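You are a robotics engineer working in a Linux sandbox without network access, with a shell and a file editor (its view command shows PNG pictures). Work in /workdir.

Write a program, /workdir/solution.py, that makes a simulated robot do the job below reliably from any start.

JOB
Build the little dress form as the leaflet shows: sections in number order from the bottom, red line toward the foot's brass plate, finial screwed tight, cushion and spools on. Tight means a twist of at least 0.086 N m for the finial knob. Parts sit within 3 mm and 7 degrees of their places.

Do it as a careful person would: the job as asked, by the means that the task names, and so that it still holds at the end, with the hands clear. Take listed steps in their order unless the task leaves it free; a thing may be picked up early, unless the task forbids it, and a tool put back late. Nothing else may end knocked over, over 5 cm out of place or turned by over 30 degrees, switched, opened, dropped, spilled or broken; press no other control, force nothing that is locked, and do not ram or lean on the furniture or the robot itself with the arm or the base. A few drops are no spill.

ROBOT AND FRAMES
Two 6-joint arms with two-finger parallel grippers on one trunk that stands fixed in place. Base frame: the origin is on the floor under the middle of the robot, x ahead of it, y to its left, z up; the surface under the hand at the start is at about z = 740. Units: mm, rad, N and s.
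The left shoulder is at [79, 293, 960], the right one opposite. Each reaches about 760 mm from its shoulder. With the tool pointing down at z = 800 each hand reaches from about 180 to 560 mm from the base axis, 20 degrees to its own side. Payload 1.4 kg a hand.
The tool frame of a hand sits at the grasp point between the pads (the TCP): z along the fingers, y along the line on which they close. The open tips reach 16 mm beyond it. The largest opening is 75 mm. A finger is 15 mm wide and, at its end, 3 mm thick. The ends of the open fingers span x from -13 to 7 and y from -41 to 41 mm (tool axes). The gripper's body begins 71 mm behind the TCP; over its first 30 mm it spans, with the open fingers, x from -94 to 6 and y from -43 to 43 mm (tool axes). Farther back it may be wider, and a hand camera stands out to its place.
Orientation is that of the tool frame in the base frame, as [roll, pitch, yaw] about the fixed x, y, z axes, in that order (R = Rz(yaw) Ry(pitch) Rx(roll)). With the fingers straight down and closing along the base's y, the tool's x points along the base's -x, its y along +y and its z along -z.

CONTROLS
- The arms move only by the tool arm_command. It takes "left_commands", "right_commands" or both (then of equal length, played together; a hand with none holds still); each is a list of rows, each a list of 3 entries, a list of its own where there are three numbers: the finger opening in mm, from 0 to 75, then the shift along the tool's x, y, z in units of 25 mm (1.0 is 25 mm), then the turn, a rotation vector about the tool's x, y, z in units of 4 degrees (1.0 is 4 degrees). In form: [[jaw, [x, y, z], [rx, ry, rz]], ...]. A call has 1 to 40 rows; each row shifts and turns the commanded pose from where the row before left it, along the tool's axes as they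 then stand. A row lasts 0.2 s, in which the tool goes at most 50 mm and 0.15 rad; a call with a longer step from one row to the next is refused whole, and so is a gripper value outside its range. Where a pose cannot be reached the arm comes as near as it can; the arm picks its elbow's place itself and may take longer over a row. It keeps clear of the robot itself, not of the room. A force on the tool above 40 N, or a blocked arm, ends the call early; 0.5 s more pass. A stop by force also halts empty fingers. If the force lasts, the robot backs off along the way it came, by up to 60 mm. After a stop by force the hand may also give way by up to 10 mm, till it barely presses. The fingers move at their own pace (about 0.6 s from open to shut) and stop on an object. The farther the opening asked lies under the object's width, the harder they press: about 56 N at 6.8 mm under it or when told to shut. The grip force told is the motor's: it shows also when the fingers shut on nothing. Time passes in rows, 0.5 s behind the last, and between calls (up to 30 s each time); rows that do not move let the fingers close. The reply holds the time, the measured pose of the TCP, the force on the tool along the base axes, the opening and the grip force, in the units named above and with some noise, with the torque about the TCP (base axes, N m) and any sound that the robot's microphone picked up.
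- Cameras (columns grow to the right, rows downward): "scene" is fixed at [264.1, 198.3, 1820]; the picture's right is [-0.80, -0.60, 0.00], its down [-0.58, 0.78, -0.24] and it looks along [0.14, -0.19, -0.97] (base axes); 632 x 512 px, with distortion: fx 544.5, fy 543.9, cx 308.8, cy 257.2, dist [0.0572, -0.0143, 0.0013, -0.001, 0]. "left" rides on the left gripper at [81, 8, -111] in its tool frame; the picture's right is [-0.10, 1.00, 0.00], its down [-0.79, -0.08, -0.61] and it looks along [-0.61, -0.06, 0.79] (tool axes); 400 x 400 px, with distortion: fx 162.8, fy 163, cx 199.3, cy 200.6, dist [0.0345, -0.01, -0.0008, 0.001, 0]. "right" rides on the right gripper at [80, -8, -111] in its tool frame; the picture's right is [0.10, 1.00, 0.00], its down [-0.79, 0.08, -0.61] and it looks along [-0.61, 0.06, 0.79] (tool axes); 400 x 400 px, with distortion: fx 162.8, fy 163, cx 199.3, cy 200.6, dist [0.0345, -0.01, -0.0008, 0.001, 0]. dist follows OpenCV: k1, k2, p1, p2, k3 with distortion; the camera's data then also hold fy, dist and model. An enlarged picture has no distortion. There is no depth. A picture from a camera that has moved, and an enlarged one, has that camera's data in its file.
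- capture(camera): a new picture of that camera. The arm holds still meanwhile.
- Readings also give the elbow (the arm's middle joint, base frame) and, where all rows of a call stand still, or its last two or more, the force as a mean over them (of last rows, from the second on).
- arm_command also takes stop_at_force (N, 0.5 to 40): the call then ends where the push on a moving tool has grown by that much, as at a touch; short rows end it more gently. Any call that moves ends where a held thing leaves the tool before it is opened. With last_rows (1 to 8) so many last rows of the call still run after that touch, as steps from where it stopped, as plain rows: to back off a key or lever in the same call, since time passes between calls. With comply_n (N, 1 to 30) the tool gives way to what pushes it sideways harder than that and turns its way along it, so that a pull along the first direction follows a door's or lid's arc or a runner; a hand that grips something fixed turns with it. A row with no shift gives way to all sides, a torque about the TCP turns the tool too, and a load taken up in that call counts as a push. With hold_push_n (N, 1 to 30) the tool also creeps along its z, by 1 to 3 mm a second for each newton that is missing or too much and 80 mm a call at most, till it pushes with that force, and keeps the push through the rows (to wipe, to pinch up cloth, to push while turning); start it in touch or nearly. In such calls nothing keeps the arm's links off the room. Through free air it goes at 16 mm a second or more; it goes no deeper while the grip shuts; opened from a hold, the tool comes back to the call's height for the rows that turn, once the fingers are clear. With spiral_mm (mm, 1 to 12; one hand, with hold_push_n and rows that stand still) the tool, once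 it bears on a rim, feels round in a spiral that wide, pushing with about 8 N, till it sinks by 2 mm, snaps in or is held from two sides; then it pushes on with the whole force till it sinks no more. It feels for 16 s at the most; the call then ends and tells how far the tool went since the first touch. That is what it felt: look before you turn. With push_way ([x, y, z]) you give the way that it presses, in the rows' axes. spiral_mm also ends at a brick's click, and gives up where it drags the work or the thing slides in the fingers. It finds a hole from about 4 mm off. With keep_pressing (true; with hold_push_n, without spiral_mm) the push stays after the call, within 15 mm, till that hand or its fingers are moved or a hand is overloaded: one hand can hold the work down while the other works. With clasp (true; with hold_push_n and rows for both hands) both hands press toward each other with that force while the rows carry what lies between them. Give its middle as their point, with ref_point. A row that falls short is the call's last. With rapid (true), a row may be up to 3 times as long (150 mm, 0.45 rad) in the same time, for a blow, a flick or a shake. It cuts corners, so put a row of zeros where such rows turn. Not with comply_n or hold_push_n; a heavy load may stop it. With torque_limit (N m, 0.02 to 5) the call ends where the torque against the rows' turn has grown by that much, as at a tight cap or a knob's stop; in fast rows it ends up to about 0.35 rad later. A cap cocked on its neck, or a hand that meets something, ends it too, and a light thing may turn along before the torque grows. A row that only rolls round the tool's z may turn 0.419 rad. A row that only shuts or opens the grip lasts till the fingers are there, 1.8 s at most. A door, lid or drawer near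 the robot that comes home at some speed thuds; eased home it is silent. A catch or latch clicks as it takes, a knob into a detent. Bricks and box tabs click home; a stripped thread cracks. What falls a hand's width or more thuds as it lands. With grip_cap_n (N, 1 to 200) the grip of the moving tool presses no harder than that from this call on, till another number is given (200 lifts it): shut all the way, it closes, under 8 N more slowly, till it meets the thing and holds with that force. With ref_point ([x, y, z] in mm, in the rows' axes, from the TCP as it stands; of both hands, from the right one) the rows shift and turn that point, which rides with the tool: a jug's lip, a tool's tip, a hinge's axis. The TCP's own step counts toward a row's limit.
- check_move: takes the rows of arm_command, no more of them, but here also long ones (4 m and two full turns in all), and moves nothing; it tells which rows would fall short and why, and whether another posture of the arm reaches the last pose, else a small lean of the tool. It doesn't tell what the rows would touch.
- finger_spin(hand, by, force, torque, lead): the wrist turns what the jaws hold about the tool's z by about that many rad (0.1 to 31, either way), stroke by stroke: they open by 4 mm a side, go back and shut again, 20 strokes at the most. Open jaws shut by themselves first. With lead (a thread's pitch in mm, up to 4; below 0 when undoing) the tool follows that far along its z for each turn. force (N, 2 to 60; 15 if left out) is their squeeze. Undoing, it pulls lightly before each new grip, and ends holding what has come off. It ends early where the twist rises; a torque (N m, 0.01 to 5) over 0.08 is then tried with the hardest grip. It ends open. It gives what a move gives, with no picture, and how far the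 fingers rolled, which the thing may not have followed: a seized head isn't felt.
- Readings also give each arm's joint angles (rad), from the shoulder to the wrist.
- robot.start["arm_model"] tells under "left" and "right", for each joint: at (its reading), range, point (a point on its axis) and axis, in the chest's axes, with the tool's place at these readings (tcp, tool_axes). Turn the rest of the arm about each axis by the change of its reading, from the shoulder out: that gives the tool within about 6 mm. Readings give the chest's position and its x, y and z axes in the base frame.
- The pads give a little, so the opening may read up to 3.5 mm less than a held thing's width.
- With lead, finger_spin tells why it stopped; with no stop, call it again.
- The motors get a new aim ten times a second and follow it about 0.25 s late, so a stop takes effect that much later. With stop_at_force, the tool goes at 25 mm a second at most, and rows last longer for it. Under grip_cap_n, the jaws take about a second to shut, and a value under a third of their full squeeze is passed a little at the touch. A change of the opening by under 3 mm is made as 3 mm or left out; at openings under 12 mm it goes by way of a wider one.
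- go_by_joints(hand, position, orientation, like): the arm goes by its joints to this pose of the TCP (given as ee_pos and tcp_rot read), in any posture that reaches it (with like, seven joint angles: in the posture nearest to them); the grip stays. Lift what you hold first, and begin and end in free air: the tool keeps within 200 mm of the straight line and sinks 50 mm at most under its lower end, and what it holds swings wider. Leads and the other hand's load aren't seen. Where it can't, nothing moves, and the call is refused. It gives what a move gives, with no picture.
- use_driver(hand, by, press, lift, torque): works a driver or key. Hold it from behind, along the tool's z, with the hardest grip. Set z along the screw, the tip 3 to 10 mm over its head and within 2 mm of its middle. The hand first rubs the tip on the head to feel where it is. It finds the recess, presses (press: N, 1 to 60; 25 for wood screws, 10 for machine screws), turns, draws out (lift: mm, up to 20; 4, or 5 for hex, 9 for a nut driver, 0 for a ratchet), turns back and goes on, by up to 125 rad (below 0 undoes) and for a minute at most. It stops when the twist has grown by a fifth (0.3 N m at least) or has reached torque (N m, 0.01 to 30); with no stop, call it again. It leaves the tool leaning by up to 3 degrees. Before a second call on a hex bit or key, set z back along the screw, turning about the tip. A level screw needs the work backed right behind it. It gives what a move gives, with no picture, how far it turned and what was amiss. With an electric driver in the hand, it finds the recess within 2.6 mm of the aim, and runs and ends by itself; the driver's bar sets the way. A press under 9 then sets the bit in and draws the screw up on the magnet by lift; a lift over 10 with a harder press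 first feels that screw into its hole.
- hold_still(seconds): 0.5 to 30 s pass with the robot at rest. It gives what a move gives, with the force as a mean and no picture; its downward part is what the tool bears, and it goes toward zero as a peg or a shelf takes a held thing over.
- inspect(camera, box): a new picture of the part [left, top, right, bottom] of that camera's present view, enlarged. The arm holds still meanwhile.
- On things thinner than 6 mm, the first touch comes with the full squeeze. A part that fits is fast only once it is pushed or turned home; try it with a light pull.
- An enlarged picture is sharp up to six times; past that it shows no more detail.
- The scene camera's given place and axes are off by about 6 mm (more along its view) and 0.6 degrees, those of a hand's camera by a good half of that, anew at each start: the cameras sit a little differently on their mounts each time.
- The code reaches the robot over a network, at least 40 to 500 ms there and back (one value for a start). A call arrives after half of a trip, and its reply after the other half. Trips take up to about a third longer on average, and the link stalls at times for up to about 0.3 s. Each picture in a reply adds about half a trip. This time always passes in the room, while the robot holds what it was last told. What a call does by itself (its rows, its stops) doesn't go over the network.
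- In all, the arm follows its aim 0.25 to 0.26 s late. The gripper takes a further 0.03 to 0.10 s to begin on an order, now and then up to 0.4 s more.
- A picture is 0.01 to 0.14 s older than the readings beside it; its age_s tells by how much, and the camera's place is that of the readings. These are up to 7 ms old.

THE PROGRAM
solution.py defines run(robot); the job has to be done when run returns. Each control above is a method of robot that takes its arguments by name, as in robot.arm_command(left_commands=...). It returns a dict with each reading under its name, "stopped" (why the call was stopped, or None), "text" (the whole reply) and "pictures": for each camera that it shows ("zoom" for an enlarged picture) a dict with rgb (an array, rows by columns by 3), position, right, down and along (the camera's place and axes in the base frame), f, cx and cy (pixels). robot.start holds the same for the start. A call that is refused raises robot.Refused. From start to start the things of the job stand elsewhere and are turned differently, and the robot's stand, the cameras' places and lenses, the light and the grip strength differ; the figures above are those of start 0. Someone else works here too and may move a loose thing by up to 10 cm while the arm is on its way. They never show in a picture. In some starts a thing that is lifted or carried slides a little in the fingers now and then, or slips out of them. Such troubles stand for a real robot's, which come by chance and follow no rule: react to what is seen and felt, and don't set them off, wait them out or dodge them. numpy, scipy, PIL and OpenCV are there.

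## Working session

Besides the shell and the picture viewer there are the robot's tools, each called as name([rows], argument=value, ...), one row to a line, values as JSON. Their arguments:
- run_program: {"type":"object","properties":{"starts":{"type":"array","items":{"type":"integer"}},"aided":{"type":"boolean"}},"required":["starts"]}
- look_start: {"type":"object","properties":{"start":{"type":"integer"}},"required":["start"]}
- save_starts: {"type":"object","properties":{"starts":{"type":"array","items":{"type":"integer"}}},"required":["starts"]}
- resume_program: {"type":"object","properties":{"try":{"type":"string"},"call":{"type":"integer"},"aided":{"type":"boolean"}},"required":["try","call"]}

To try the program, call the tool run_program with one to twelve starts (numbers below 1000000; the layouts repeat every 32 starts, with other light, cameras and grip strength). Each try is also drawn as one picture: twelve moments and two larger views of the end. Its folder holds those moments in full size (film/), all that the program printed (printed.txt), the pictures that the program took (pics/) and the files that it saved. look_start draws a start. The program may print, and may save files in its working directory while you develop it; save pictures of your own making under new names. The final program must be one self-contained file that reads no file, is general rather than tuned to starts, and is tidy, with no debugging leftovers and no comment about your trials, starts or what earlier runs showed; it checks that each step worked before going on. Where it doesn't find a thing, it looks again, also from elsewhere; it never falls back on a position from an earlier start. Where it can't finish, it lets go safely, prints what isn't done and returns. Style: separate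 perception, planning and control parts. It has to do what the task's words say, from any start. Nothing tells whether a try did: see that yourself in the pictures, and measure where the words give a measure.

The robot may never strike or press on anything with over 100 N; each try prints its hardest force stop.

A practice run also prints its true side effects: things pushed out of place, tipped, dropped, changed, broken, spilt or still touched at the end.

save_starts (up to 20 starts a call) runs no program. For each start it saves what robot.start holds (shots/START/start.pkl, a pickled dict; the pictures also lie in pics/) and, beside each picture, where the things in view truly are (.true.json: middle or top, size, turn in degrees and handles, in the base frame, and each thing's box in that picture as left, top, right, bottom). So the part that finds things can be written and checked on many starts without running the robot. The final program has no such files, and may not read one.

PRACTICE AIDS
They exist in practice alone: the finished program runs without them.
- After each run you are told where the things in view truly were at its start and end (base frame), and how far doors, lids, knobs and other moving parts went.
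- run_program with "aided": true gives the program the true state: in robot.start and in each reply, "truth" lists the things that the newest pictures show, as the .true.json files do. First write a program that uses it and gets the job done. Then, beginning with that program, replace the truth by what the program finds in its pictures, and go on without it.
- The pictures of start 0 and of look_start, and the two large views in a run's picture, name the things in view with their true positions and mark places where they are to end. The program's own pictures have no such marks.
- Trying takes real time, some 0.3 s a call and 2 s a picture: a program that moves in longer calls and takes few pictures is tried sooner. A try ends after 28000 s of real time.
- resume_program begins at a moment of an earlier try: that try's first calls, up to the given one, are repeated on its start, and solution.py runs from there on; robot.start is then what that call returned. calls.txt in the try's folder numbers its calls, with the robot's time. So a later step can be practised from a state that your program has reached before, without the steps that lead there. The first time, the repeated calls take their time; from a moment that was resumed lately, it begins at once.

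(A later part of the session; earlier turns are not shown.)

```bash
cd /workdir; ls; wc -l src/*.py tmp/*.py solution.py
```

```text
pics
runs
shots
solution.py
src
start0
tmp
   163 src/a_geometry.py
   222 src/b_shapes.py
   243 src/c_vision.py
   130 src/d_belief.py
   229 src/e_eyes.py
   286 src/f_planning.py
   109 src/g_control.py
   187 src/h_job.py
    71 src/kin0.py
    64 src/models0.py
   112 src/vis0.py
   104 src/z_dev.py
    27 tmp/armfit.py
    27 tmp/armfit2.py
    14 tmp/build.py
    60 tmp/bundle.py
   126 tmp/collect1.py
    27 tmp/colstats.py
    25 tmp/fingerfit.py
    41 tmp/fingerfit2.py
    51 tmp/init_views.py
    17 tmp/layouts.py
     7 tmp/main_steps.py
     5 tmp/main_survey.py
    13 tmp/mont.py
    15 tmp/rect.py
     8 tmp/sh.py
    21 tmp/showfit.py
  1683 solution.py
  4087 total
```

```bash
cd /workdir; cat src/a_geometry.py src/b_shapes.py
```

```text
"""Builds the little dress form with two soft arms and their wrist cameras.

Units are mm, rad and N. A pose is a 4 x 4 matrix; a twist is a shift followed by a rotation vector.
Each part has its origin in the middle of its underside, z up, and its front (red line, plate) at -y.
"""
import collections
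import copy
import functools
import itertools
import math

import cv2
import numpy as np
from scipy import ndimage
from scipy.spatial import cKDTree
from scipy.spatial.transform import Rotation

# ======================================================================================================
# Geometry and kinematics
# ======================================================================================================

TABLE = 740.0
UP = np.array([0.0, 0.0, 1.0])
norm = np.linalg.norm


def rx(a):
    c, s = math.cos(a), math.sin(a)
    return np.array([[1, 0, 0], [0, c, -s], [0, s, c]])


def ry(a):
    c, s = math.cos(a), math.sin(a)
    return np.array([[c, 0, s], [0, 1, 0], [-s, 0, c]])


def rz(a):
    c, s = math.cos(a), math.sin(a)
    return np.array([[c, -s, 0], [s, c, 0], [0, 0, 1]])


def pose(R=np.eye(3), p=(0, 0, 0)):
    T = np.eye(4)
    T[:3, :3], T[:3, 3] = R, p
    return T


def shift(x, y, z):
    return pose(p=(x, y, z))


def inv(T):
    return pose(T[:3, :3].T, -T[:3, :3].T @ T[:3, 3])


def carry(T, points):
    return np.asarray(points) @ T[:3, :3].T + T[:3, 3]


def nudge(t):
    """The pose of a twist."""
    return pose(cv2.Rodrigues(np.array(t[3:], float))[0], t[:3])


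def twist(T):
    """The twist of a pose."""
    return np.concatenate([T[:3, 3], Rotation.from_matrix(T[:3, :3]).as_rotvec()])


def adjoint(T):
    """Takes small twists from the frame T to its parent frame."""
    x, y, z = T[:3, 3]
    A = np.zeros((6, 6))
    A[:3, :3] = A[3:, 3:] = T[:3, :3]
    A[:3, 3:] = np.array([[0, -z, y], [z, 0, -x], [-y, x, 0]]) @ T[:3, :3]
    return A


def blend(A, B, share):
    """The pose that lies a share of the straight way from A to B."""
    return A @ nudge(twist(inv(A) @ B) * share)


def wrap(angle):
    return (angle + math.pi) % math.tau - math.pi


def heading(T):
    return math.atan2(T[1, 0], T[0, 0])


def lean(T):
    """How far the z axis of a pose is off the vertical."""
    return math.acos(np.clip(T[2, 2], -1, 1))


def standing(x, y, yaw=0.0):
    return pose(rz(yaw), (x, y, TABLE))


DOWN = np.diag([-1.0, 1.0, -1.0])


def tool(position, azimuth, tilt):
    """A hand whose fingers close level and point down, tilted forward along the azimuth."""
    return pose(rz(azimuth) @ ry(-tilt) @ DOWN, position)


SIDES = {"left": 1, "right": -1}
SHOULDER = {side: np.array([60.0, 300.0 * s, 960.0]) for side, s in SIDES.items()}
MOUNT = {side: pose(rz(math.pi / 2 + 0.0977 * s) @ rx(-0.659), (80.4, 7.87 * s, -110.8))
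         for side, s in SIDES.items()}
UPPER_ARM, FOREARM, WRIST, HAND = 264.0, np.array([245.0, 0.0, 60.0]), 74.0, np.array([44.0, 0.0, 166.3])
JOINT_LOW = np.array([-2.5, -1.536, -1.15, -3.107, -1.536, -2.059])
JOINT_HIGH = np.array([2.5, 2.059, 1.483, -0.035, 1.536, 2.059])
LINK_MASS = np.array([1.4, 1.0, 0.4, 0.4, 0.9])


def chain(side, q):
    """The tool's pose, and a point on each joint's axis and that axis."""
    turned = rz(q[0])
    shoulder = SHOULDER[side] + turned[:, 0] * 20
    elbow = shoulder + (turned @ ry(q[1]))[:, 2] * UPPER_ARM
    wrist = elbow + turned @ ry(q[1] + q[2]) @ FOREARM
    pitched = turned @ ry(q[1] + q[2] + q[3])
    knuckle = wrist - pitched[:, 2] * WRIST
    R = pitched @ rx(-q[4]) @ rz(-q[5]) @ DOWN
    points = np.array([SHOULDER[side], shoulder, elbow, wrist, knuckle, knuckle])
    axes = np.array([UP, turned[:, 1], turned[:, 1], turned[:, 1], -pitched[:, 0], R[:, 2]])
    return pose(R, knuckle + R @ HAND), points, axes


def forward(side, q):
    return chain(side, q)[0]


def joints(side, T):
    """The joint angles for a tool pose, and how far (rad) they stay inside their ranges."""
    knuckle = T[:3, 3] - T[:3, :3] @ HAND - SHOULDER[side]
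    turn = math.atan2(knuckle[1], knuckle[0])
    M = rz(-turn) @ T[:3, :3] @ DOWN
    pitch = math.atan2(M[0, 2], M[2, 2])
    out = math.hypot(knuckle[0], knuckle[1]) - 20 + WRIST * math.sin(pitch)
    high = knuckle[2] + WRIST * math.cos(pitch)
    forearm = math.hypot(FOREARM[0], FOREARM[2])
    cosine = (out ** 2 + high ** 2 - UPPER_ARM ** 2 - forearm ** 2) / (2 * UPPER_ARM * forearm)
    bend = math.acos(max(-1.0, min(1.0, cosine)))
    lift = math.atan2(out, high) - math.atan2(forearm * math.sin(bend), UPPER_ARM + forearm * math.cos(bend))
    elbow = bend - math.atan2(FOREARM[0], FOREARM[2])
    q = np.array([turn, lift, elbow, pitch - lift - elbow, math.asin(max(-1.0, min(1.0, M[1, 2]))),
                  math.atan2(-M[1, 0], M[1, 1])])
    return q, min((q - JOINT_LOW).min(), (JOINT_HIGH - q).min())


def gravity_torques(T, points, axes):
    """What the arm's own weight puts on each joint, in N m."""
    masses = np.array([(points[1] + points[2]) / 2, (points[2] + points[3]) / 2, points[3], points[4],
                       points[4] + T[:3, 2] * 55])
    torques = np.zeros(6)
    for joint, first in ((1, 0), (2, 1), (3, 3), (4, 4)):
        x, y, _ = LINK_MASS[first:] @ (masses[first:] - points[joint])
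        torques[joint] = (axes[joint, 1] * x - axes[joint, 0] * y) * 0.00981
    return torques
from a_geometry import *

# ======================================================================================================
# Models of the parts and of the hand
# ======================================================================================================

# Colour of each material next to the felt's: log brightness, log red/green, log blue/green.
COLOURS = {
    "felt": (0.0, 0.0, 0.0), "cork": (0.48, 0.56, -0.24), "linen": (0.5, 0.38, 0.07), "peg": (0.8, 0.41, -0.01),
    "red": (-0.21, 1.5, 0.07), "wood": (-0.19, 0.68, -0.12), "dark wood": (-0.52, 0.65, -0.21),
    "iron": (-0.42, 0.38, 0.17), "dark iron": (-1.0, 0.28, 0.15), "brass": (0.0, 0.65, -0.95),
    "steel": (0.0, 0.33, 0.1), "cream": (0.92, 0.37, 0.14), "velvet": (-0.09, 1.25, 0.26),
    "blue": (0.0, -0.08, 0.68), "yellow": (0.16, 0.5, -0.88), "hole": (-1.2, 0.4, 0.0),
    "gripper": (-0.7, 0.33, 0.2),
}
MATERIAL = {name: i for i, name in enumerate(COLOURS)}
PALETTE = np.array(list(COLOURS.values()))


def oval(half_width, front=None, back=None, power=2.0, corners=32):
    front = half_width if front is None else front
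    back = front if back is None else back
    angle = np.arange(corners) * math.tau / corners
    c, s = np.cos(angle), np.sin(angle)
    return np.column_stack([half_width * np.sign(c) * abs(c) ** (2 / power),
                            np.where(s < 0, front, back) * np.sign(s) * abs(s) ** (2 / power)])


def disc(radius, corners=24):
    return oval(radius, corners=corners)


def rectangle(x0, x1, y0, y1):
    return np.array([[x1, y1], [x0, y1], [x0, y0], [x1, y0]], float)


def square(half):
    return rectangle(-half, half, -half, half)


class Shape:
    """A coloured triangle mesh that knows which of its edges show in a picture."""

    def __init__(self):
        self.vertices, self.faces, self.materials, self.edges = [], [], [], []

    def loft(self, rings, at=(0, 0), creased=False):
        """Adds a solid. A ring is (z, outline, material from there on, whether the ring is a sharp edge)."""
        n, first, face0 = len(rings[0][1]), len(self.vertices), len(self.faces)
        for z, outline, _, _ in rings:
            self.vertices += [(x, y, z) for x, y in outline + at]
        self.vertices += [(*(outline.mean(0) + at), z) for z, outline, _, _ in (rings[-1], rings[0])]
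        top, last = len(self.vertices) - 2, len(rings) - 1
        lid = face0 + 2 * n * last
        for k, (_, _, material, sharp) in enumerate(rings):
            for i in range(n):
                a, b = first + k * n + i, first + k * n + (i + 1) % n
                above = face0 + 2 * (k * n + i) if k < last else lid + i
                below = face0 + 2 * ((k - 1) * n + i) + 1 if k else lid + n + i
                self.edges.append((a, b, above, below, sharp))
                new = [(a, b, top)]
                if k < last:
                    new = [(a, b, b + n), (a, b + n, a + n)]
                    self.edges.append((a, a + n, above + 1, face0 + 2 * (k * n + (i - 1) % n), creased))
                self.faces += new
                self.materials += [MATERIAL[material]] * len(new)
        self.faces += [(first + (i + 1) % n, first + i, top + 1) for i in range(n)]
        self.materials += [MATERIAL[rings[0][2]]] * n
        return self

    def paint(self, outline, z, material):
        """Adds a flat mark on a level face."""
        n, first, face = len(outline), len(self.vertices), len(self.faces)
        self.vertices += [(x, y, z + 0.02) for x, y in outline]
        self.faces += [(first, first + i, first + i + 1) for i in range(1, n - 1)]
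        self.materials += [MATERIAL[material]] * (n - 2)
        self.edges += [(first + i, first + (i + 1) % n, face, face, True) for i in range(n)]
        return self

    def finish(self):
        """Freezes the mesh and spreads points over it: few for rating colours, many for keeping clear of it."""
        self.vertices, self.faces = np.array(self.vertices, float), np.array(self.faces)
        self.materials, self.edges = np.array(self.materials), np.array(self.edges, int)
        a, b, c = self.vertices[self.faces].transpose(1, 0, 2)
        self.normals = np.cross(b - a, c - a)
        areas = norm(self.normals, axis=1) / 2
        self.normals /= 2 * areas[:, None] + 1e-12
        self.low, self.high = self.vertices.min(0), self.vertices.max(0)
        self.middle, self.height = np.array([0, 0, (self.low[2] + self.high[2]) / 2]), self.high[2]
        self.radius, self.size = norm(self.vertices[:, :2], axis=1).max(), norm(self.high - self.low)
        total = np.cumsum(areas * (self.materials != MATERIAL["hole"]))

        def scatter(count):
            face = np.searchsorted(total, (np.arange(count) + 0.5) / count * total[-1])
            u, v = (np.arange(count)[:, None] * [0.7548777, 0.5698403] % 1).T[:, :, None]
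            return a[face] + np.sqrt(u) * ((b - a)[face] * v + (c - a)[face] * (1 - v)), face

        self.patches, face = scatter(240)
        self.patch_normals, self.patch_materials = self.normals[face], self.materials[face]
        self.patch_area = total[-1] / 240
        self.skin = np.vstack([self.vertices, scatter(int(total[-1] / 30))[0]])
        return self


# Half width, front and back of the form at each joint between sections, and half way up each section.
SEAMS = [(43, 27, 29), (43.5, 27, 31), (41, 26, 29), (35, 24, 24), (31, 22, 20), (34, 25, 22), (38, 34, 24),
         (41, 26, 24)]
BELLIES = [(43.7, 27.3, 30.3), (42.6, 26.7, 30.3), (38.4, 25.3, 26.7), (33.4, 23.2, 22.2), (32.9, 23.7, 21.4),
           (36.3, 29.9, 23.5), (39.9, 30.4, 24.5)]
SECTION, PEG, PEGS = 21.0, 8.0, ((-16.0, 4.0), (16.0, 2.75))
PIN = 62.6


def contour(half_width, front, back):
    return oval(half_width, front, back, 2.37)


def with_mark(shape, z, front):
    return shape.paint([(0, 0.6 - front), (4, 7.1 - front), (-4, 7.1 - front)], z, "red")


def with_pegs(shape, z):
    for x, r in PEGS:
        shape.loft([(z, disc(r, 12), "linen", 0), (z + PEG - 1.35, disc(r, 12), "peg", 0),
                    (z + PEG, disc(r - 1.35, 12), "peg", 0)], (x, 0))
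    return shape


def section_shape(number):
    shape = Shape().loft([(0, contour(*SEAMS[number - 1]), "linen", 1),
                          (SECTION / 2, contour(*BELLIES[number - 1]), "linen", 0),
                          (SECTION, contour(*SEAMS[number]), "cork", 1)])
    return with_mark(with_pegs(shape, SECTION), SECTION, SEAMS[number][1])


def board_shape():
    rim = np.array(SEAMS[0])
    shape = Shape().loft([(0, contour(*rim - 5.9), "dark wood", 1), (7, contour(*rim), "dark wood", 0),
                          (18, contour(*rim), "wood", 1)])
    return with_mark(with_pegs(shape, 18), 18, rim[1])


def shoulder_shape():
    shape = Shape().loft([(0, contour(*SEAMS[7]), "linen", 1), (9, contour(43.5, 22.4, 23.1), "linen", 0),
                          (14.2, contour(35.6, 19.8, 21), "linen", 0), (21, contour(19, 16, 17), "cork", 1)])
    shape.loft([(21, disc(3, 12), "steel", 0), (46, disc(3, 12), "steel", 0), (46.8, disc(2, 12), "steel", 0)])
    return with_mark(shape, 21, 16)


def neck_shape():
    return Shape().loft([(0, disc(15.5), "linen", 1), (18, disc(13), "cream", 1), (18, disc(3.7), "hole", 1),
                         (1, disc(3.7), "hole", 0)])


def spool_shape(thread):
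    return Shape().loft([(0, disc(14.55), "linen", 1), (3, disc(14.55), thread, 1), (29, disc(14.55), "linen", 1),
                         (32, disc(14.55), "cream", 1), (32, disc(3.8), "hole", 1), (1, disc(3.8), "hole", 0)])


def finial_shape():
    ball = [(20 + 9 * math.sin(a), disc(9 * math.cos(a)), "wood", 0) for a in np.radians([-40, -15, 10, 35, 58, 80])]
    return Shape().loft([(0, disc(14), "dark wood", 1), (10, disc(14), "wood", 1), (13.4, disc(6.3), "wood", 0),
                         *ball])


def cushion_shape():
    outside = [(10 + 10 * math.sin(a), disc(21.2 + 7.7 * math.cos(a)), "velvet", 0)
               for a in np.radians([-90, -55, -25, 0, 25, 55, 90])]
    return Shape().loft([*outside, (20, disc(14.9), "hole", 1), (0.1, disc(14.9), "felt", 0)])


def foot_shape():
    def plate(inset):
        return oval(86.7 - inset, 57.7 - inset, corners=48)

    shape = Shape().loft([(0, plate(0), "dark iron", 1), (8.25, plate(0), "iron", 0), (12, plate(4.8), "iron", 0)])
    shape.loft([(12, square(10), "dark iron", 1), (32, square(10), "iron", 1), (32, square(6.1), "dark iron", 1),
                (13, square(6.1), "dark iron", 0)])
    for x in (-PIN, PIN):
        shape.loft([(12, disc(2.55, 12), "steel", 0), (44.9, disc(2.55, 12), "cream", 0),
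                    (46.4, disc(1.05, 12), "cream", 0)], (x, 0))
    return shape.paint(rectangle(-20, 20, -50, -37.1), 12.5, "brass")


def pole_shape():
    turned = [(17.8, 12.45, "dark wood", 1), (22.6, 12.45, "wood", 0), (26.5, 9.0, "dark wood", 0),
              (38, 11.75, "dark wood", 0), (71.4, 9.9, "dark wood", 0), (75.4, 12.5, "dark wood", 0),
              (80, 12.5, "wood", 1)]
    shape = Shape().loft([(0, square(5.7), "dark wood", 1), (17.8, square(5.7), "wood", 0)])
    shape.loft([(z, disc(r), material, sharp) for z, r, material, sharp in turned])
    return shape.loft([(80, square(5.7), "dark wood", 1), (92.7, square(5.7), "wood", 1)])


SECTIONS = [f"section {number}" for number in range(1, 8)]
SHAPES = {name: shape.finish() for name, shape in {
    "foot": foot_shape(), "blue spool": spool_shape("blue"), "cushion": cushion_shape(),
    "yellow spool": spool_shape("yellow"), "pole": pole_shape(), "hem board": board_shape(),
    **{name: section_shape(number + 1) for number, name in enumerate(SECTIONS)},
    "shoulder": shoulder_shape(), "neck": neck_shape(), "finial": finial_shape()}.items()}
ROUND = {"blue spool", "yellow spool", "cushion", "neck", "finial"}

# A finger's cross sections: the tool's z, its back edge (x), and its inner and outer face (y) when shut.
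FINGER = [(-62, -90, 3.8, 23), (-53, -90, 3.5, 23), (-44, -65.6, 2.7, 21.4), (-33, -48.2, 2.0, 16.6),
          (-20, -36.7, 1.3, 11.2), (-7, -25.2, 0.5, 6.7), (4, -15.4, 0, 5.0), (16, -4.5, 0, 2.7)]
FINGER_FRONT, TIP, WIDEST = 7.0, 16.0, 75.0


def add_finger(shape, sign, gap):
    def outline(back, inner, outer):
        return rectangle(back, FINGER_FRONT, *sorted((sign * (gap / 2 + inner), sign * (gap / 2 + outer))))

    return shape.loft([(z, outline(*rest), "gripper", 0) for z, *rest in FINGER])


@functools.lru_cache(None)
def finger_shapes(gap):
    return [add_finger(Shape(), sign, gap).finish() for sign in (1, -1)]


OPEN_FINGERS = add_finger(add_finger(Shape(), 1, WIDEST), -1, WIDEST).finish()
PALM = [Shape().loft([(z, outline, "gripper", 0) for z in span]).finish() for span, outline in (
    ((-101, -58), rectangle(-94, 12, -62, 62)), ((-160, -101), disc(36, 12) + [-44, 0]))]
```

```bash
cd /workdir; cat src/c_vision.py src/d_belief.py
```

```text
from b_shapes import *

# ======================================================================================================
# Perception: one picture
# ======================================================================================================


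def colour_features(rgb):
    """Log brightness, log red/green and log blue/green."""
    logs = np.log(rgb + 6.0)
    return np.stack([logs.mean(-1), logs[..., 0] - logs[..., 1], logs[..., 2] - logs[..., 1]], -1)


class View:
    """A picture with its lens."""

    def __init__(self, image, focal, centre, lens):
        self.image, self.focal, self.centre, self.lens = image, focal, centre, lens
        self.extent = np.array(image.shape[1::-1])

    @classmethod
    def of(cls, picture):
        return cls(picture["rgb"].astype(np.float32), np.array([picture["f"], picture.get("fy", picture["f"])]),
                   np.array([picture["cx"], picture["cy"]]), picture.get("dist"))

    def shrunk(self, factor):
        if factor < 1.2:
            return self
        size = np.round(self.extent / factor).astype(int)
        scale = size / self.extent
        return View(cv2.resize(self.image, tuple(size), interpolation=cv2.INTER_AREA), self.focal * scale,
                    (self.centre + 0.5) * scale - 0.5, self.lens)

    def distort(self, x):
        if self.lens is None:
            return x
        k1, k2, p1, p2 = self.lens[:4]
        r2 = np.minimum((x ** 2).sum(-1, keepdims=True), 4)
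        return (x * (1 + k1 * r2 + k2 * r2 ** 2) + 2 * x[..., :1] * x[..., 1:] * [p1, p2]
                + (r2 + 2 * x ** 2) * [p2, p1])

    def project(self, points):
        """Pixels of points given in the camera's frame."""
        return self.distort(points[..., :2] / np.maximum(points[..., 2:], 1)) * self.focal + self.centre

    def rays(self, pixels):
        x = seen = (pixels - self.centre) / self.focal
        for _ in range(4):
            x = x + seen - self.distort(x)
        return np.concatenate([x, np.ones_like(x[..., :1])], -1)

    def holds(self, pixels, border=0):
        return ((pixels >= border) & (pixels <= self.extent - 1 - border)).all(-1)

    def silhouette(self, solids, grown=0):
        """Mask of the pixels that the solids (shape, pose in the camera) cover."""
        mask = np.zeros(self.image.shape[:2], np.uint8)
        for shape, T in solids:
            points = carry(T, shape.vertices)
            if points[:, 2].min() > 5:
                pixels = np.round(np.clip(self.project(points), -4000, 4000) * 8).astype(np.int32)
                cv2.fillConvexPoly(mask, cv2.convexHull(pixels), 1, shift=3)
        return cv2.dilate(mask, np.ones((2 * grown + 1,) * 2, np.uint8)) > 0


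def sample(image, pixels):
    return cv2.remap(image, pixels.astype(np.float32), None, cv2.INTER_LINEAR, borderMode=cv2.BORDER_REPLICATE)


def cast(rays, solids):
    """Depth and material (-1 for none) of what rays (x, y, 1) meet first."""
    depth, material = np.full(len(rays), 1e5), np.full(len(rays), -1)
    for shape, T in solids:
        points = carry(T, shape.vertices)
        if points[:, 2].min() < 5:
            continue
        flat = points[:, :2] / points[:, 2:]
        near = np.flatnonzero(((rays[:, :2] > flat.min(0)) & (rays[:, :2] < flat.max(0))).all(1))
        if not len(near):
            continue
        normals, corners = shape.normals @ T[:3, :3].T, points[shape.faces]
        offsets = (normals * corners[:, 0]).sum(1)
        facing = np.flatnonzero(offsets < 0)
        corners, through = corners[facing], rays[near]
        inside = np.all([through @ np.cross(corners[:, i], corners[:, i - 1]).T >= 0 for i in range(3)], 0)
        ray, face = np.nonzero(inside)
        ray, face = near[ray], facing[face]
        z = offsets[face] / np.minimum((rays[ray] * normals[face]).sum(1), -1e-9)
        np.minimum.at(depth, ray, z)
        first = z <= depth[ray]
        material[ray[first]] = shape.materials[face[first]]
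    return depth, material


class Outline:
    """Points on the visible edges of a posed shape, each matched to an edge in the picture."""

    def __init__(self, view, shape, T, others, reach, on_felt):
        self.view = view
        self.spread(shape, T, others)
        if len(self.points):
            self.match(reach, on_felt)

    def spread(self, shape, T, others):
        view, vertices = self.view, carry(T, shape.vertices)
        facing = ((shape.normals @ T[:3, :3].T) * vertices[shape.faces[:, 0]]).sum(1) < 0
        a, b, one, two, sharp = shape.edges.T
        shown = (facing[one] != facing[two]) | (facing[one] & (sharp > 0))
        a, b, pixels = a[shown], b[shown], view.project(vertices)
        lengths = np.minimum(norm(pixels[b] - pixels[a], axis=1), 1000) + 1e-9
        ends = np.cumsum(lengths)
        step = max(3.0, ends[-1] / 400)
        along = np.arange(step / 2, ends[-1], step)
        edge = np.searchsorted(ends, along)
        a, b, share = a[edge], b[edge], ((ends[edge] - along) / lengths[edge])[:, None]
        points = vertices[a] * share + vertices[b] * (1 - share)
        normals = (pixels[b] - pixels[a])[:, ::-1] * [1, -1] / lengths[edge, None]
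        rays = points / np.maximum(points[:, 2:], 1)
        aside = np.pad(normals, ((0, 0), (0, 1))) * np.maximum(0.3 / np.maximum(points[:, 2:], 1), 1 / view.focal[0])
        depth, material = cast(np.vstack([rays, rays - aside, rays + aside]), [(shape, T), *others])
        depth, material = depth.reshape(3, -1), material.reshape(3, -1)
        seen = (depth[0] > points[:, 2] - 1) & (points[:, 2] > 10) & view.holds(view.project(points), 3)
        self.points, self.normals = carry(inv(T), points[seen]), normals[seen]
        self.pixels, self.sides = view.project(points[seen]), material[1:, seen]

    def match(self, reach, on_felt):
        """Seeks along each normal the step in colour that the materials on the two sides should give."""
        offsets = np.arange(-reach - 3, reach + 3.01, 0.5)
        lines = self.pixels[:, None] + self.normals[:, None] * offsets[:, None]
        tangents = (self.normals[:, ::-1] * [1, -1])[:, None]
        profiles = sum(sample(self.view.image, lines + tangents * k) for k in (-1.5, 0, 1.5)) / 3
        slopes = 2 * ndimage.gaussian_filter1d(colour_features(profiles + 6), 1.6, axis=1, order=1)
        expected = PALETTE[np.maximum(self.sides[1], 0)] - PALETTE[np.maximum(self.sides[0], 0)]
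        tint = norm(expected[:, 1:], axis=1)
        weights = np.column_stack([0.7 * np.clip(expected[:, 0] / 0.5, -1, 1),
                                   2.0 * expected[:, 1:] / np.maximum(tint, 0.18)[:, None]])
        scores = (slopes * weights[:, None]).sum(2) + 0.3 * abs(slopes[..., 0])
        self.contrast = np.clip(tint / 0.2 + abs(expected[:, 0]) / 0.7, 0.15, 1)
        if not on_felt:
            free = (self.sides < 0).any(0)
            scores[free] = (1.6 * norm(slopes[..., 1:], axis=2) + abs(slopes[..., 0]))[free]
        rows = np.arange(len(scores))
        best = (scores * np.exp(-0.5 * (offsets / reach) ** 2) * (abs(offsets) <= reach)).argmax(1)
        best = np.clip(best, 4, len(offsets) - 5)
        light = ndimage.gaussian_filter1d((profiles / 255) ** 2.2, 1.6, axis=1, order=1)
        ridge = (light * light[rows, best][:, None]).sum(2)
        window = best[:, None] + np.arange(-3, 4)
        peak = window[rows, ridge[rows[:, None], window].argmax(1)]
        before, top, after = (ridge[rows, peak + k] for k in (-1, 0, 1))
        fine = np.clip(0.5 * (before - after) / np.minimum(before - 2 * top + after, -1e-12), -1, 1)
        self.found = self.pixels + self.normals * (offsets[peak] + 0.5 * fine)[:, None]
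        self.strength = np.clip((scores[rows, best] - 0.025) / 0.06, 0, 1) * (abs(peak - best) < 3)

    def errors(self, T):
        """The distances in pixels left at pose T, and how a twist of T shrinks them."""
        points = carry(T, self.points)
        across = self.normals * self.view.focal / points[:, 2:]
        pull = np.column_stack([across, -(across * points[:, :2]).sum(1) / points[:, 2]]) @ T[:3, :3]
        return (((self.found - self.view.project(points)) * self.normals).sum(1),
                np.hstack([pull, np.cross(self.points, pull)]))


class Sighting:
    """A shape fitted to a picture: its pose in the camera, how well it fits, and what the picture tells of it."""

    def __init__(self, view, shape, guess, doubt, others, on_felt, slack, start=None):
        """The guess has the covariance doubt; the edges are sought up to slack mm from the start."""
        self.shape, self.pose = shape, guess if start is None else start
        self.quality = self.support = self.marked = 0.0
        self.pixel = pixel = max(carry(guess, shape.middle)[2], 30) / view.focal[0]
        trust = np.linalg.inv(doubt + np.diag([0.01] * 3 + [1e-6] * 3))
        coarse = max(slack / pixel / 5, 1)
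        for factor, reach in ((coarse, 5), (coarse, 3), (coarse ** 0.5, 3), (1, 2)):
            outline = Outline(view.shrunk(factor), shape, self.pose, others, reach, on_felt)
            if len(outline.points) < 12:
                return
            for scale in (reach / 2, reach / 4, 0.6):
                errors, slopes = outline.errors(self.pose)
                weights = outline.strength / (1 + (errors / scale) ** 2) ** 2
                weighted = slopes.T * weights / (0.25 * max(1, weights.sum() / 80))
                self.information, pull = weighted @ slopes, weighted @ errors
                step = np.linalg.solve(self.information + trust, pull + trust @ twist(inv(self.pose) @ guess))
                self.pose, self.pull = self.pose @ nudge(step), pull - self.information @ step
        close = abs(outline.errors(self.pose)[0]) < max(0.7, 0.3 / pixel)
        met = close * np.minimum(2 * outline.strength, 1)
        self.support = outline.contrast @ met
        self.quality = self.support / outline.contrast.sum()
        marks = np.isin(outline.sides, [MATERIAL["red"], MATERIAL["brass"]]).any(0)
        self.marked = met[marks].sum() / (marks.sum() + 1)
        self.outline = outline

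    def measurement(self, expected):
        """The twist from an expected pose to the seen one, and its covariance."""
        noise = np.linalg.inv(self.information + np.diag([1e-4] * 3 + [1e-1] * 3))
        middle = carry(self.pose, self.shape.middle)
        ray = middle @ self.pose[:3, :3]
        relative = 0.5 * self.pixel / self.shape.size
        bias = np.diag([(0.2 * self.pixel + 0.04) ** 2] * 3 + [(1.5 * relative + 0.002) ** 2] * 3)
        bias[:3, :3] += np.outer(ray, ray) * (relative + 0.001) ** 2
        lever = adjoint(shift(*self.shape.middle))
        return twist(inv(expected) @ self.pose) + noise @ self.pull, noise + lever @ bias @ lever.T


def felt_share(features):
    """How surely each pixel is felt, from its colour features next to the felt's."""
    return 1 / (1 + np.exp(np.clip((norm(features[..., 1:], axis=-1) - 0.19) / 0.025, -20, 20)))


class Colouring:
    """How well each pixel of a picture suits each material; rates poses of a shape by that."""

    def __init__(self, view, felt, hidden):
        self.view = view = view.shrunk(view.focal[0] / 260)
        features = colour_features(cv2.GaussianBlur(view.image, (0, 0), 0.6)) - felt
        bare = felt_share(features)
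        spread = 0.11 + 0.12 * norm(PALETTE[:, 1:], axis=1)
        distance = ((features - PALETTE[:, None, None]) / np.column_stack([spread * 0 + 0.55, spread, spread])
                    [:, None, None]) ** 2
        maps = (1 - bare) * (0.1 + 0.9 * np.exp(-0.5 * distance.sum(3))) - bare
        maps[MATERIAL["felt"]] = 0
        self.maps = np.pad(maps * ~view.silhouette(hidden), ((0, 0), (1, 1), (1, 1)))

    def rate(self, shape, poses):
        turned = poses[:, :3, :3].transpose(0, 2, 1)
        points = shape.patches @ turned + poses[:, None, :3, 3]
        facing = -np.einsum("ijk,ijk->ij", shape.patch_normals @ turned, points)
        pixels = np.clip(self.view.project(points) + 1.5, 0, self.view.extent + 1).astype(int)
        suits = self.maps[shape.patch_materials, pixels[..., 1], pixels[..., 0]]
        return (np.maximum(facing, 0) / np.maximum(points[..., 2], 30) ** 3 * suits).sum(1) * shape.patch_area

    def climb(self, shape, start, doubt, count=300, rounds=4):
        """The best rated pose near a start with the covariance doubt, and its rating."""
        random = np.random.default_rng(0)
        values, vectors = np.linalg.eigh(doubt)
        root = vectors * np.sqrt(np.maximum(values, 0))
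        for scale in 0.55 ** np.arange(rounds):
            twists = random.normal(size=(count, 6)) @ root.T * scale
            twists[0] = 0
            poses = np.tile(np.eye(4), (count, 1, 1))
            poses[:, :3, :3], poses[:, :3, 3] = Rotation.from_rotvec(twists[:, 3:]).as_matrix(), twists[:, :3]
            ratings = self.rate(shape, start @ poses)
            start = start @ poses[ratings.argmax()]
        return start, ratings.max()
from c_vision import *

# ======================================================================================================
# Perception: what is known of the arms and the parts
# ======================================================================================================

# How an arm's true pose departs from its readings: joint offsets, sag per N m, play, a rest that changes with
# the posture, and twists of the shoulder and of the camera on its mount. Usual values and their spread.
OFFSET, SAG, PLAY, REST, STAND, SEAT = (slice(6 * i, 6 * i + 6) for i in range(6))
ARM_USUAL = np.concatenate([
    [0, 0.005, 0, 0, 0, 0], [0, 0.0007, 0.0005, 0.009, 0.015, 0], [-0.003, -0.0008, 0, 0, -0.0016, -0.0006],
    np.zeros(6), [0, 0, 0, -0.0015, -0.016, 0], np.zeros(6)])
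ARM_SPREAD = np.concatenate([
    [0.012, 0.01, 0.01, 0.03, 0.035, 0.045], [0, 0.0006, 0.0006, 0.006, 0.008, 0], [0.0012] + [0.0008] * 5,
    [0.0015, 0.001, 0.001, 0.0013, 0.0016, 0.0016], [7, 4, 5, 0.003, 0.006, 0.001], [3, 3, 6, 0.006, 0.006, 0.006]])


def on_table(across, turn):
    """The spread of a part that stands on the table."""
    return np.array([across, across, 0.1, 0.002, 0.002, turn])


class Belief:
    """A Kalman filter over the calibration of both arms and the poses of the parts."""

    def __init__(self):
        sizes = {**{side: len(ARM_USUAL) for side in SIDES}, **{name: 6 for name in SHAPES}}
        ends = np.cumsum(list(sizes.values()))
        self.slot = {key: slice(end - size, end) for (key, size), end in zip(sizes.items(), ends)}
        self.covariance = np.diag(np.concatenate([ARM_SPREAD, ARM_SPREAD, np.zeros(6 * len(SHAPES))]) ** 2)
        self.arm = {side: ARM_USUAL.copy() for side in SIDES}
        self.q, self.pushed = {side: np.zeros(6) for side in SIDES}, {side: np.zeros(6) for side in SIDES}
        self.poses, self.holder = {}, {}

    def read(self, side, q, lag):
        """Takes in an arm's joint angles, and how far they trail their command."""
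        kept = math.exp(-norm(q - self.q[side]) / 0.5)
        rest = np.arange(REST.start, REST.stop) + self.slot[side].start
        self.arm[side][REST] *= kept
        self.covariance[rest] *= kept
        self.covariance[:, rest] *= kept
        self.covariance[rest, rest] += (1 - kept ** 2) * ARM_SPREAD[REST] ** 2
        self.q[side], self.pushed[side] = q, np.clip(lag / 0.004, -1, 1)

    def hand(self, side, q=None, pushed=None):
        """The true pose of a tool, now or at other joint readings."""
        arm = self.arm[side]
        q = self.q[side] if q is None else q
        pushed = self.pushed[side] if pushed is None else pushed
        rest = arm[REST] * math.exp(-norm(q - self.q[side]) / 0.5)
        true = q + arm[OFFSET] + arm[SAG] * gravity_torques(*chain(side, q)) + arm[PLAY] * pushed + rest
        return shift(*SHOULDER[side]) @ nudge(arm[STAND]) @ shift(*-SHOULDER[side]) @ forward(side, true)

    def mount(self, side):
        return MOUNT[side] @ nudge(self.arm[side][SEAT])

    def camera(self, side):
        return self.hand(side) @ self.mount(side)

    def readings_for(self, side, T):
        """The joint readings at which the tool truly has the pose T, and their margin to the limits."""
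        told = T
        for _ in range(3):
            q = joints(side, told)[0]
            told = forward(side, q) @ inv(self.hand(side, q)) @ T
        return joints(side, told)

    def where(self, name):
        return self.hand(self.holder[name]) @ self.poses[name] if name in self.holder else self.poses[name]

    def put(self, name, T, spread, holder=None):
        """Starts afresh on a part; a held part's pose is given in the tool's frame."""
        self.forget(name)
        self.poses[name] = T
        if holder:
            self.holder[name] = holder
        slot = self.slot[name]
        self.covariance[slot], self.covariance[:, slot] = 0, 0
        self.loosen(name, spread)

    def loosen(self, name, spread):
        self.covariance[self.slot[name], self.slot[name]] += np.diag(np.square(spread))

    def forget(self, name):
        self.poses.pop(name, None)
        self.holder.pop(name, None)

    def hand_slopes(self, side):
        """How the state twists a tool, in the base frame."""
        T, points, axes = chain(side, self.q[side])
        screws = np.hstack([np.cross(points, axes), axes]).T
        slopes = np.zeros((6, len(self.covariance)))
        slopes[:, self.slot[side]] = np.hstack([
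            screws, screws * gravity_torques(T, points, axes), screws * self.pushed[side], screws,
            adjoint(shift(*SHOULDER[side])), np.zeros((6, 6))])
        return slopes

    def expect(self, side, name):
        """The pose of a part (None: of the hand itself) in a camera, and how the state twists it."""
        T = self.hand(side) if name is None else self.where(name)
        seen = inv(self.camera(side)) @ T
        slopes = np.zeros((6, len(self.covariance)))
        if name is not None:
            moved = self.hand_slopes(self.holder[name]) if name in self.holder else 0
            slopes = adjoint(inv(T)) @ (moved - self.hand_slopes(side))
            slopes[:, self.slot[name]] = np.eye(6)
        slopes[:, self.slot[side]][:, SEAT] = -adjoint(inv(seen))
        return seen, slopes

    def doubt(self, slopes):
        return slopes @ self.covariance @ slopes.T

    def absorb(self, side, name, sighting, gate=40.0):
        """Corrects the state by a sighting, unless that is too unlikely; tells whether it did."""
        expected, slopes = self.expect(side, name)
        change, noise = sighting.measurement(expected)
        noise[5, 5] += 1.0 if name in ROUND else 0.0
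        weight = np.linalg.inv(self.doubt(slopes) + noise)
        self.surprise = change @ weight @ change
        if self.surprise > gate:
            return False
        shared = self.covariance @ slopes.T
        step = shared @ weight @ change
        self.covariance -= shared @ weight @ shared.T
        self.covariance = (self.covariance + self.covariance.T) / 2
        for key in SIDES:
            self.arm[key] += step[self.slot[key]]
        for key in self.poses:
            self.poses[key] = self.poses[key] @ nudge(step[self.slot[key]])
        return True
```

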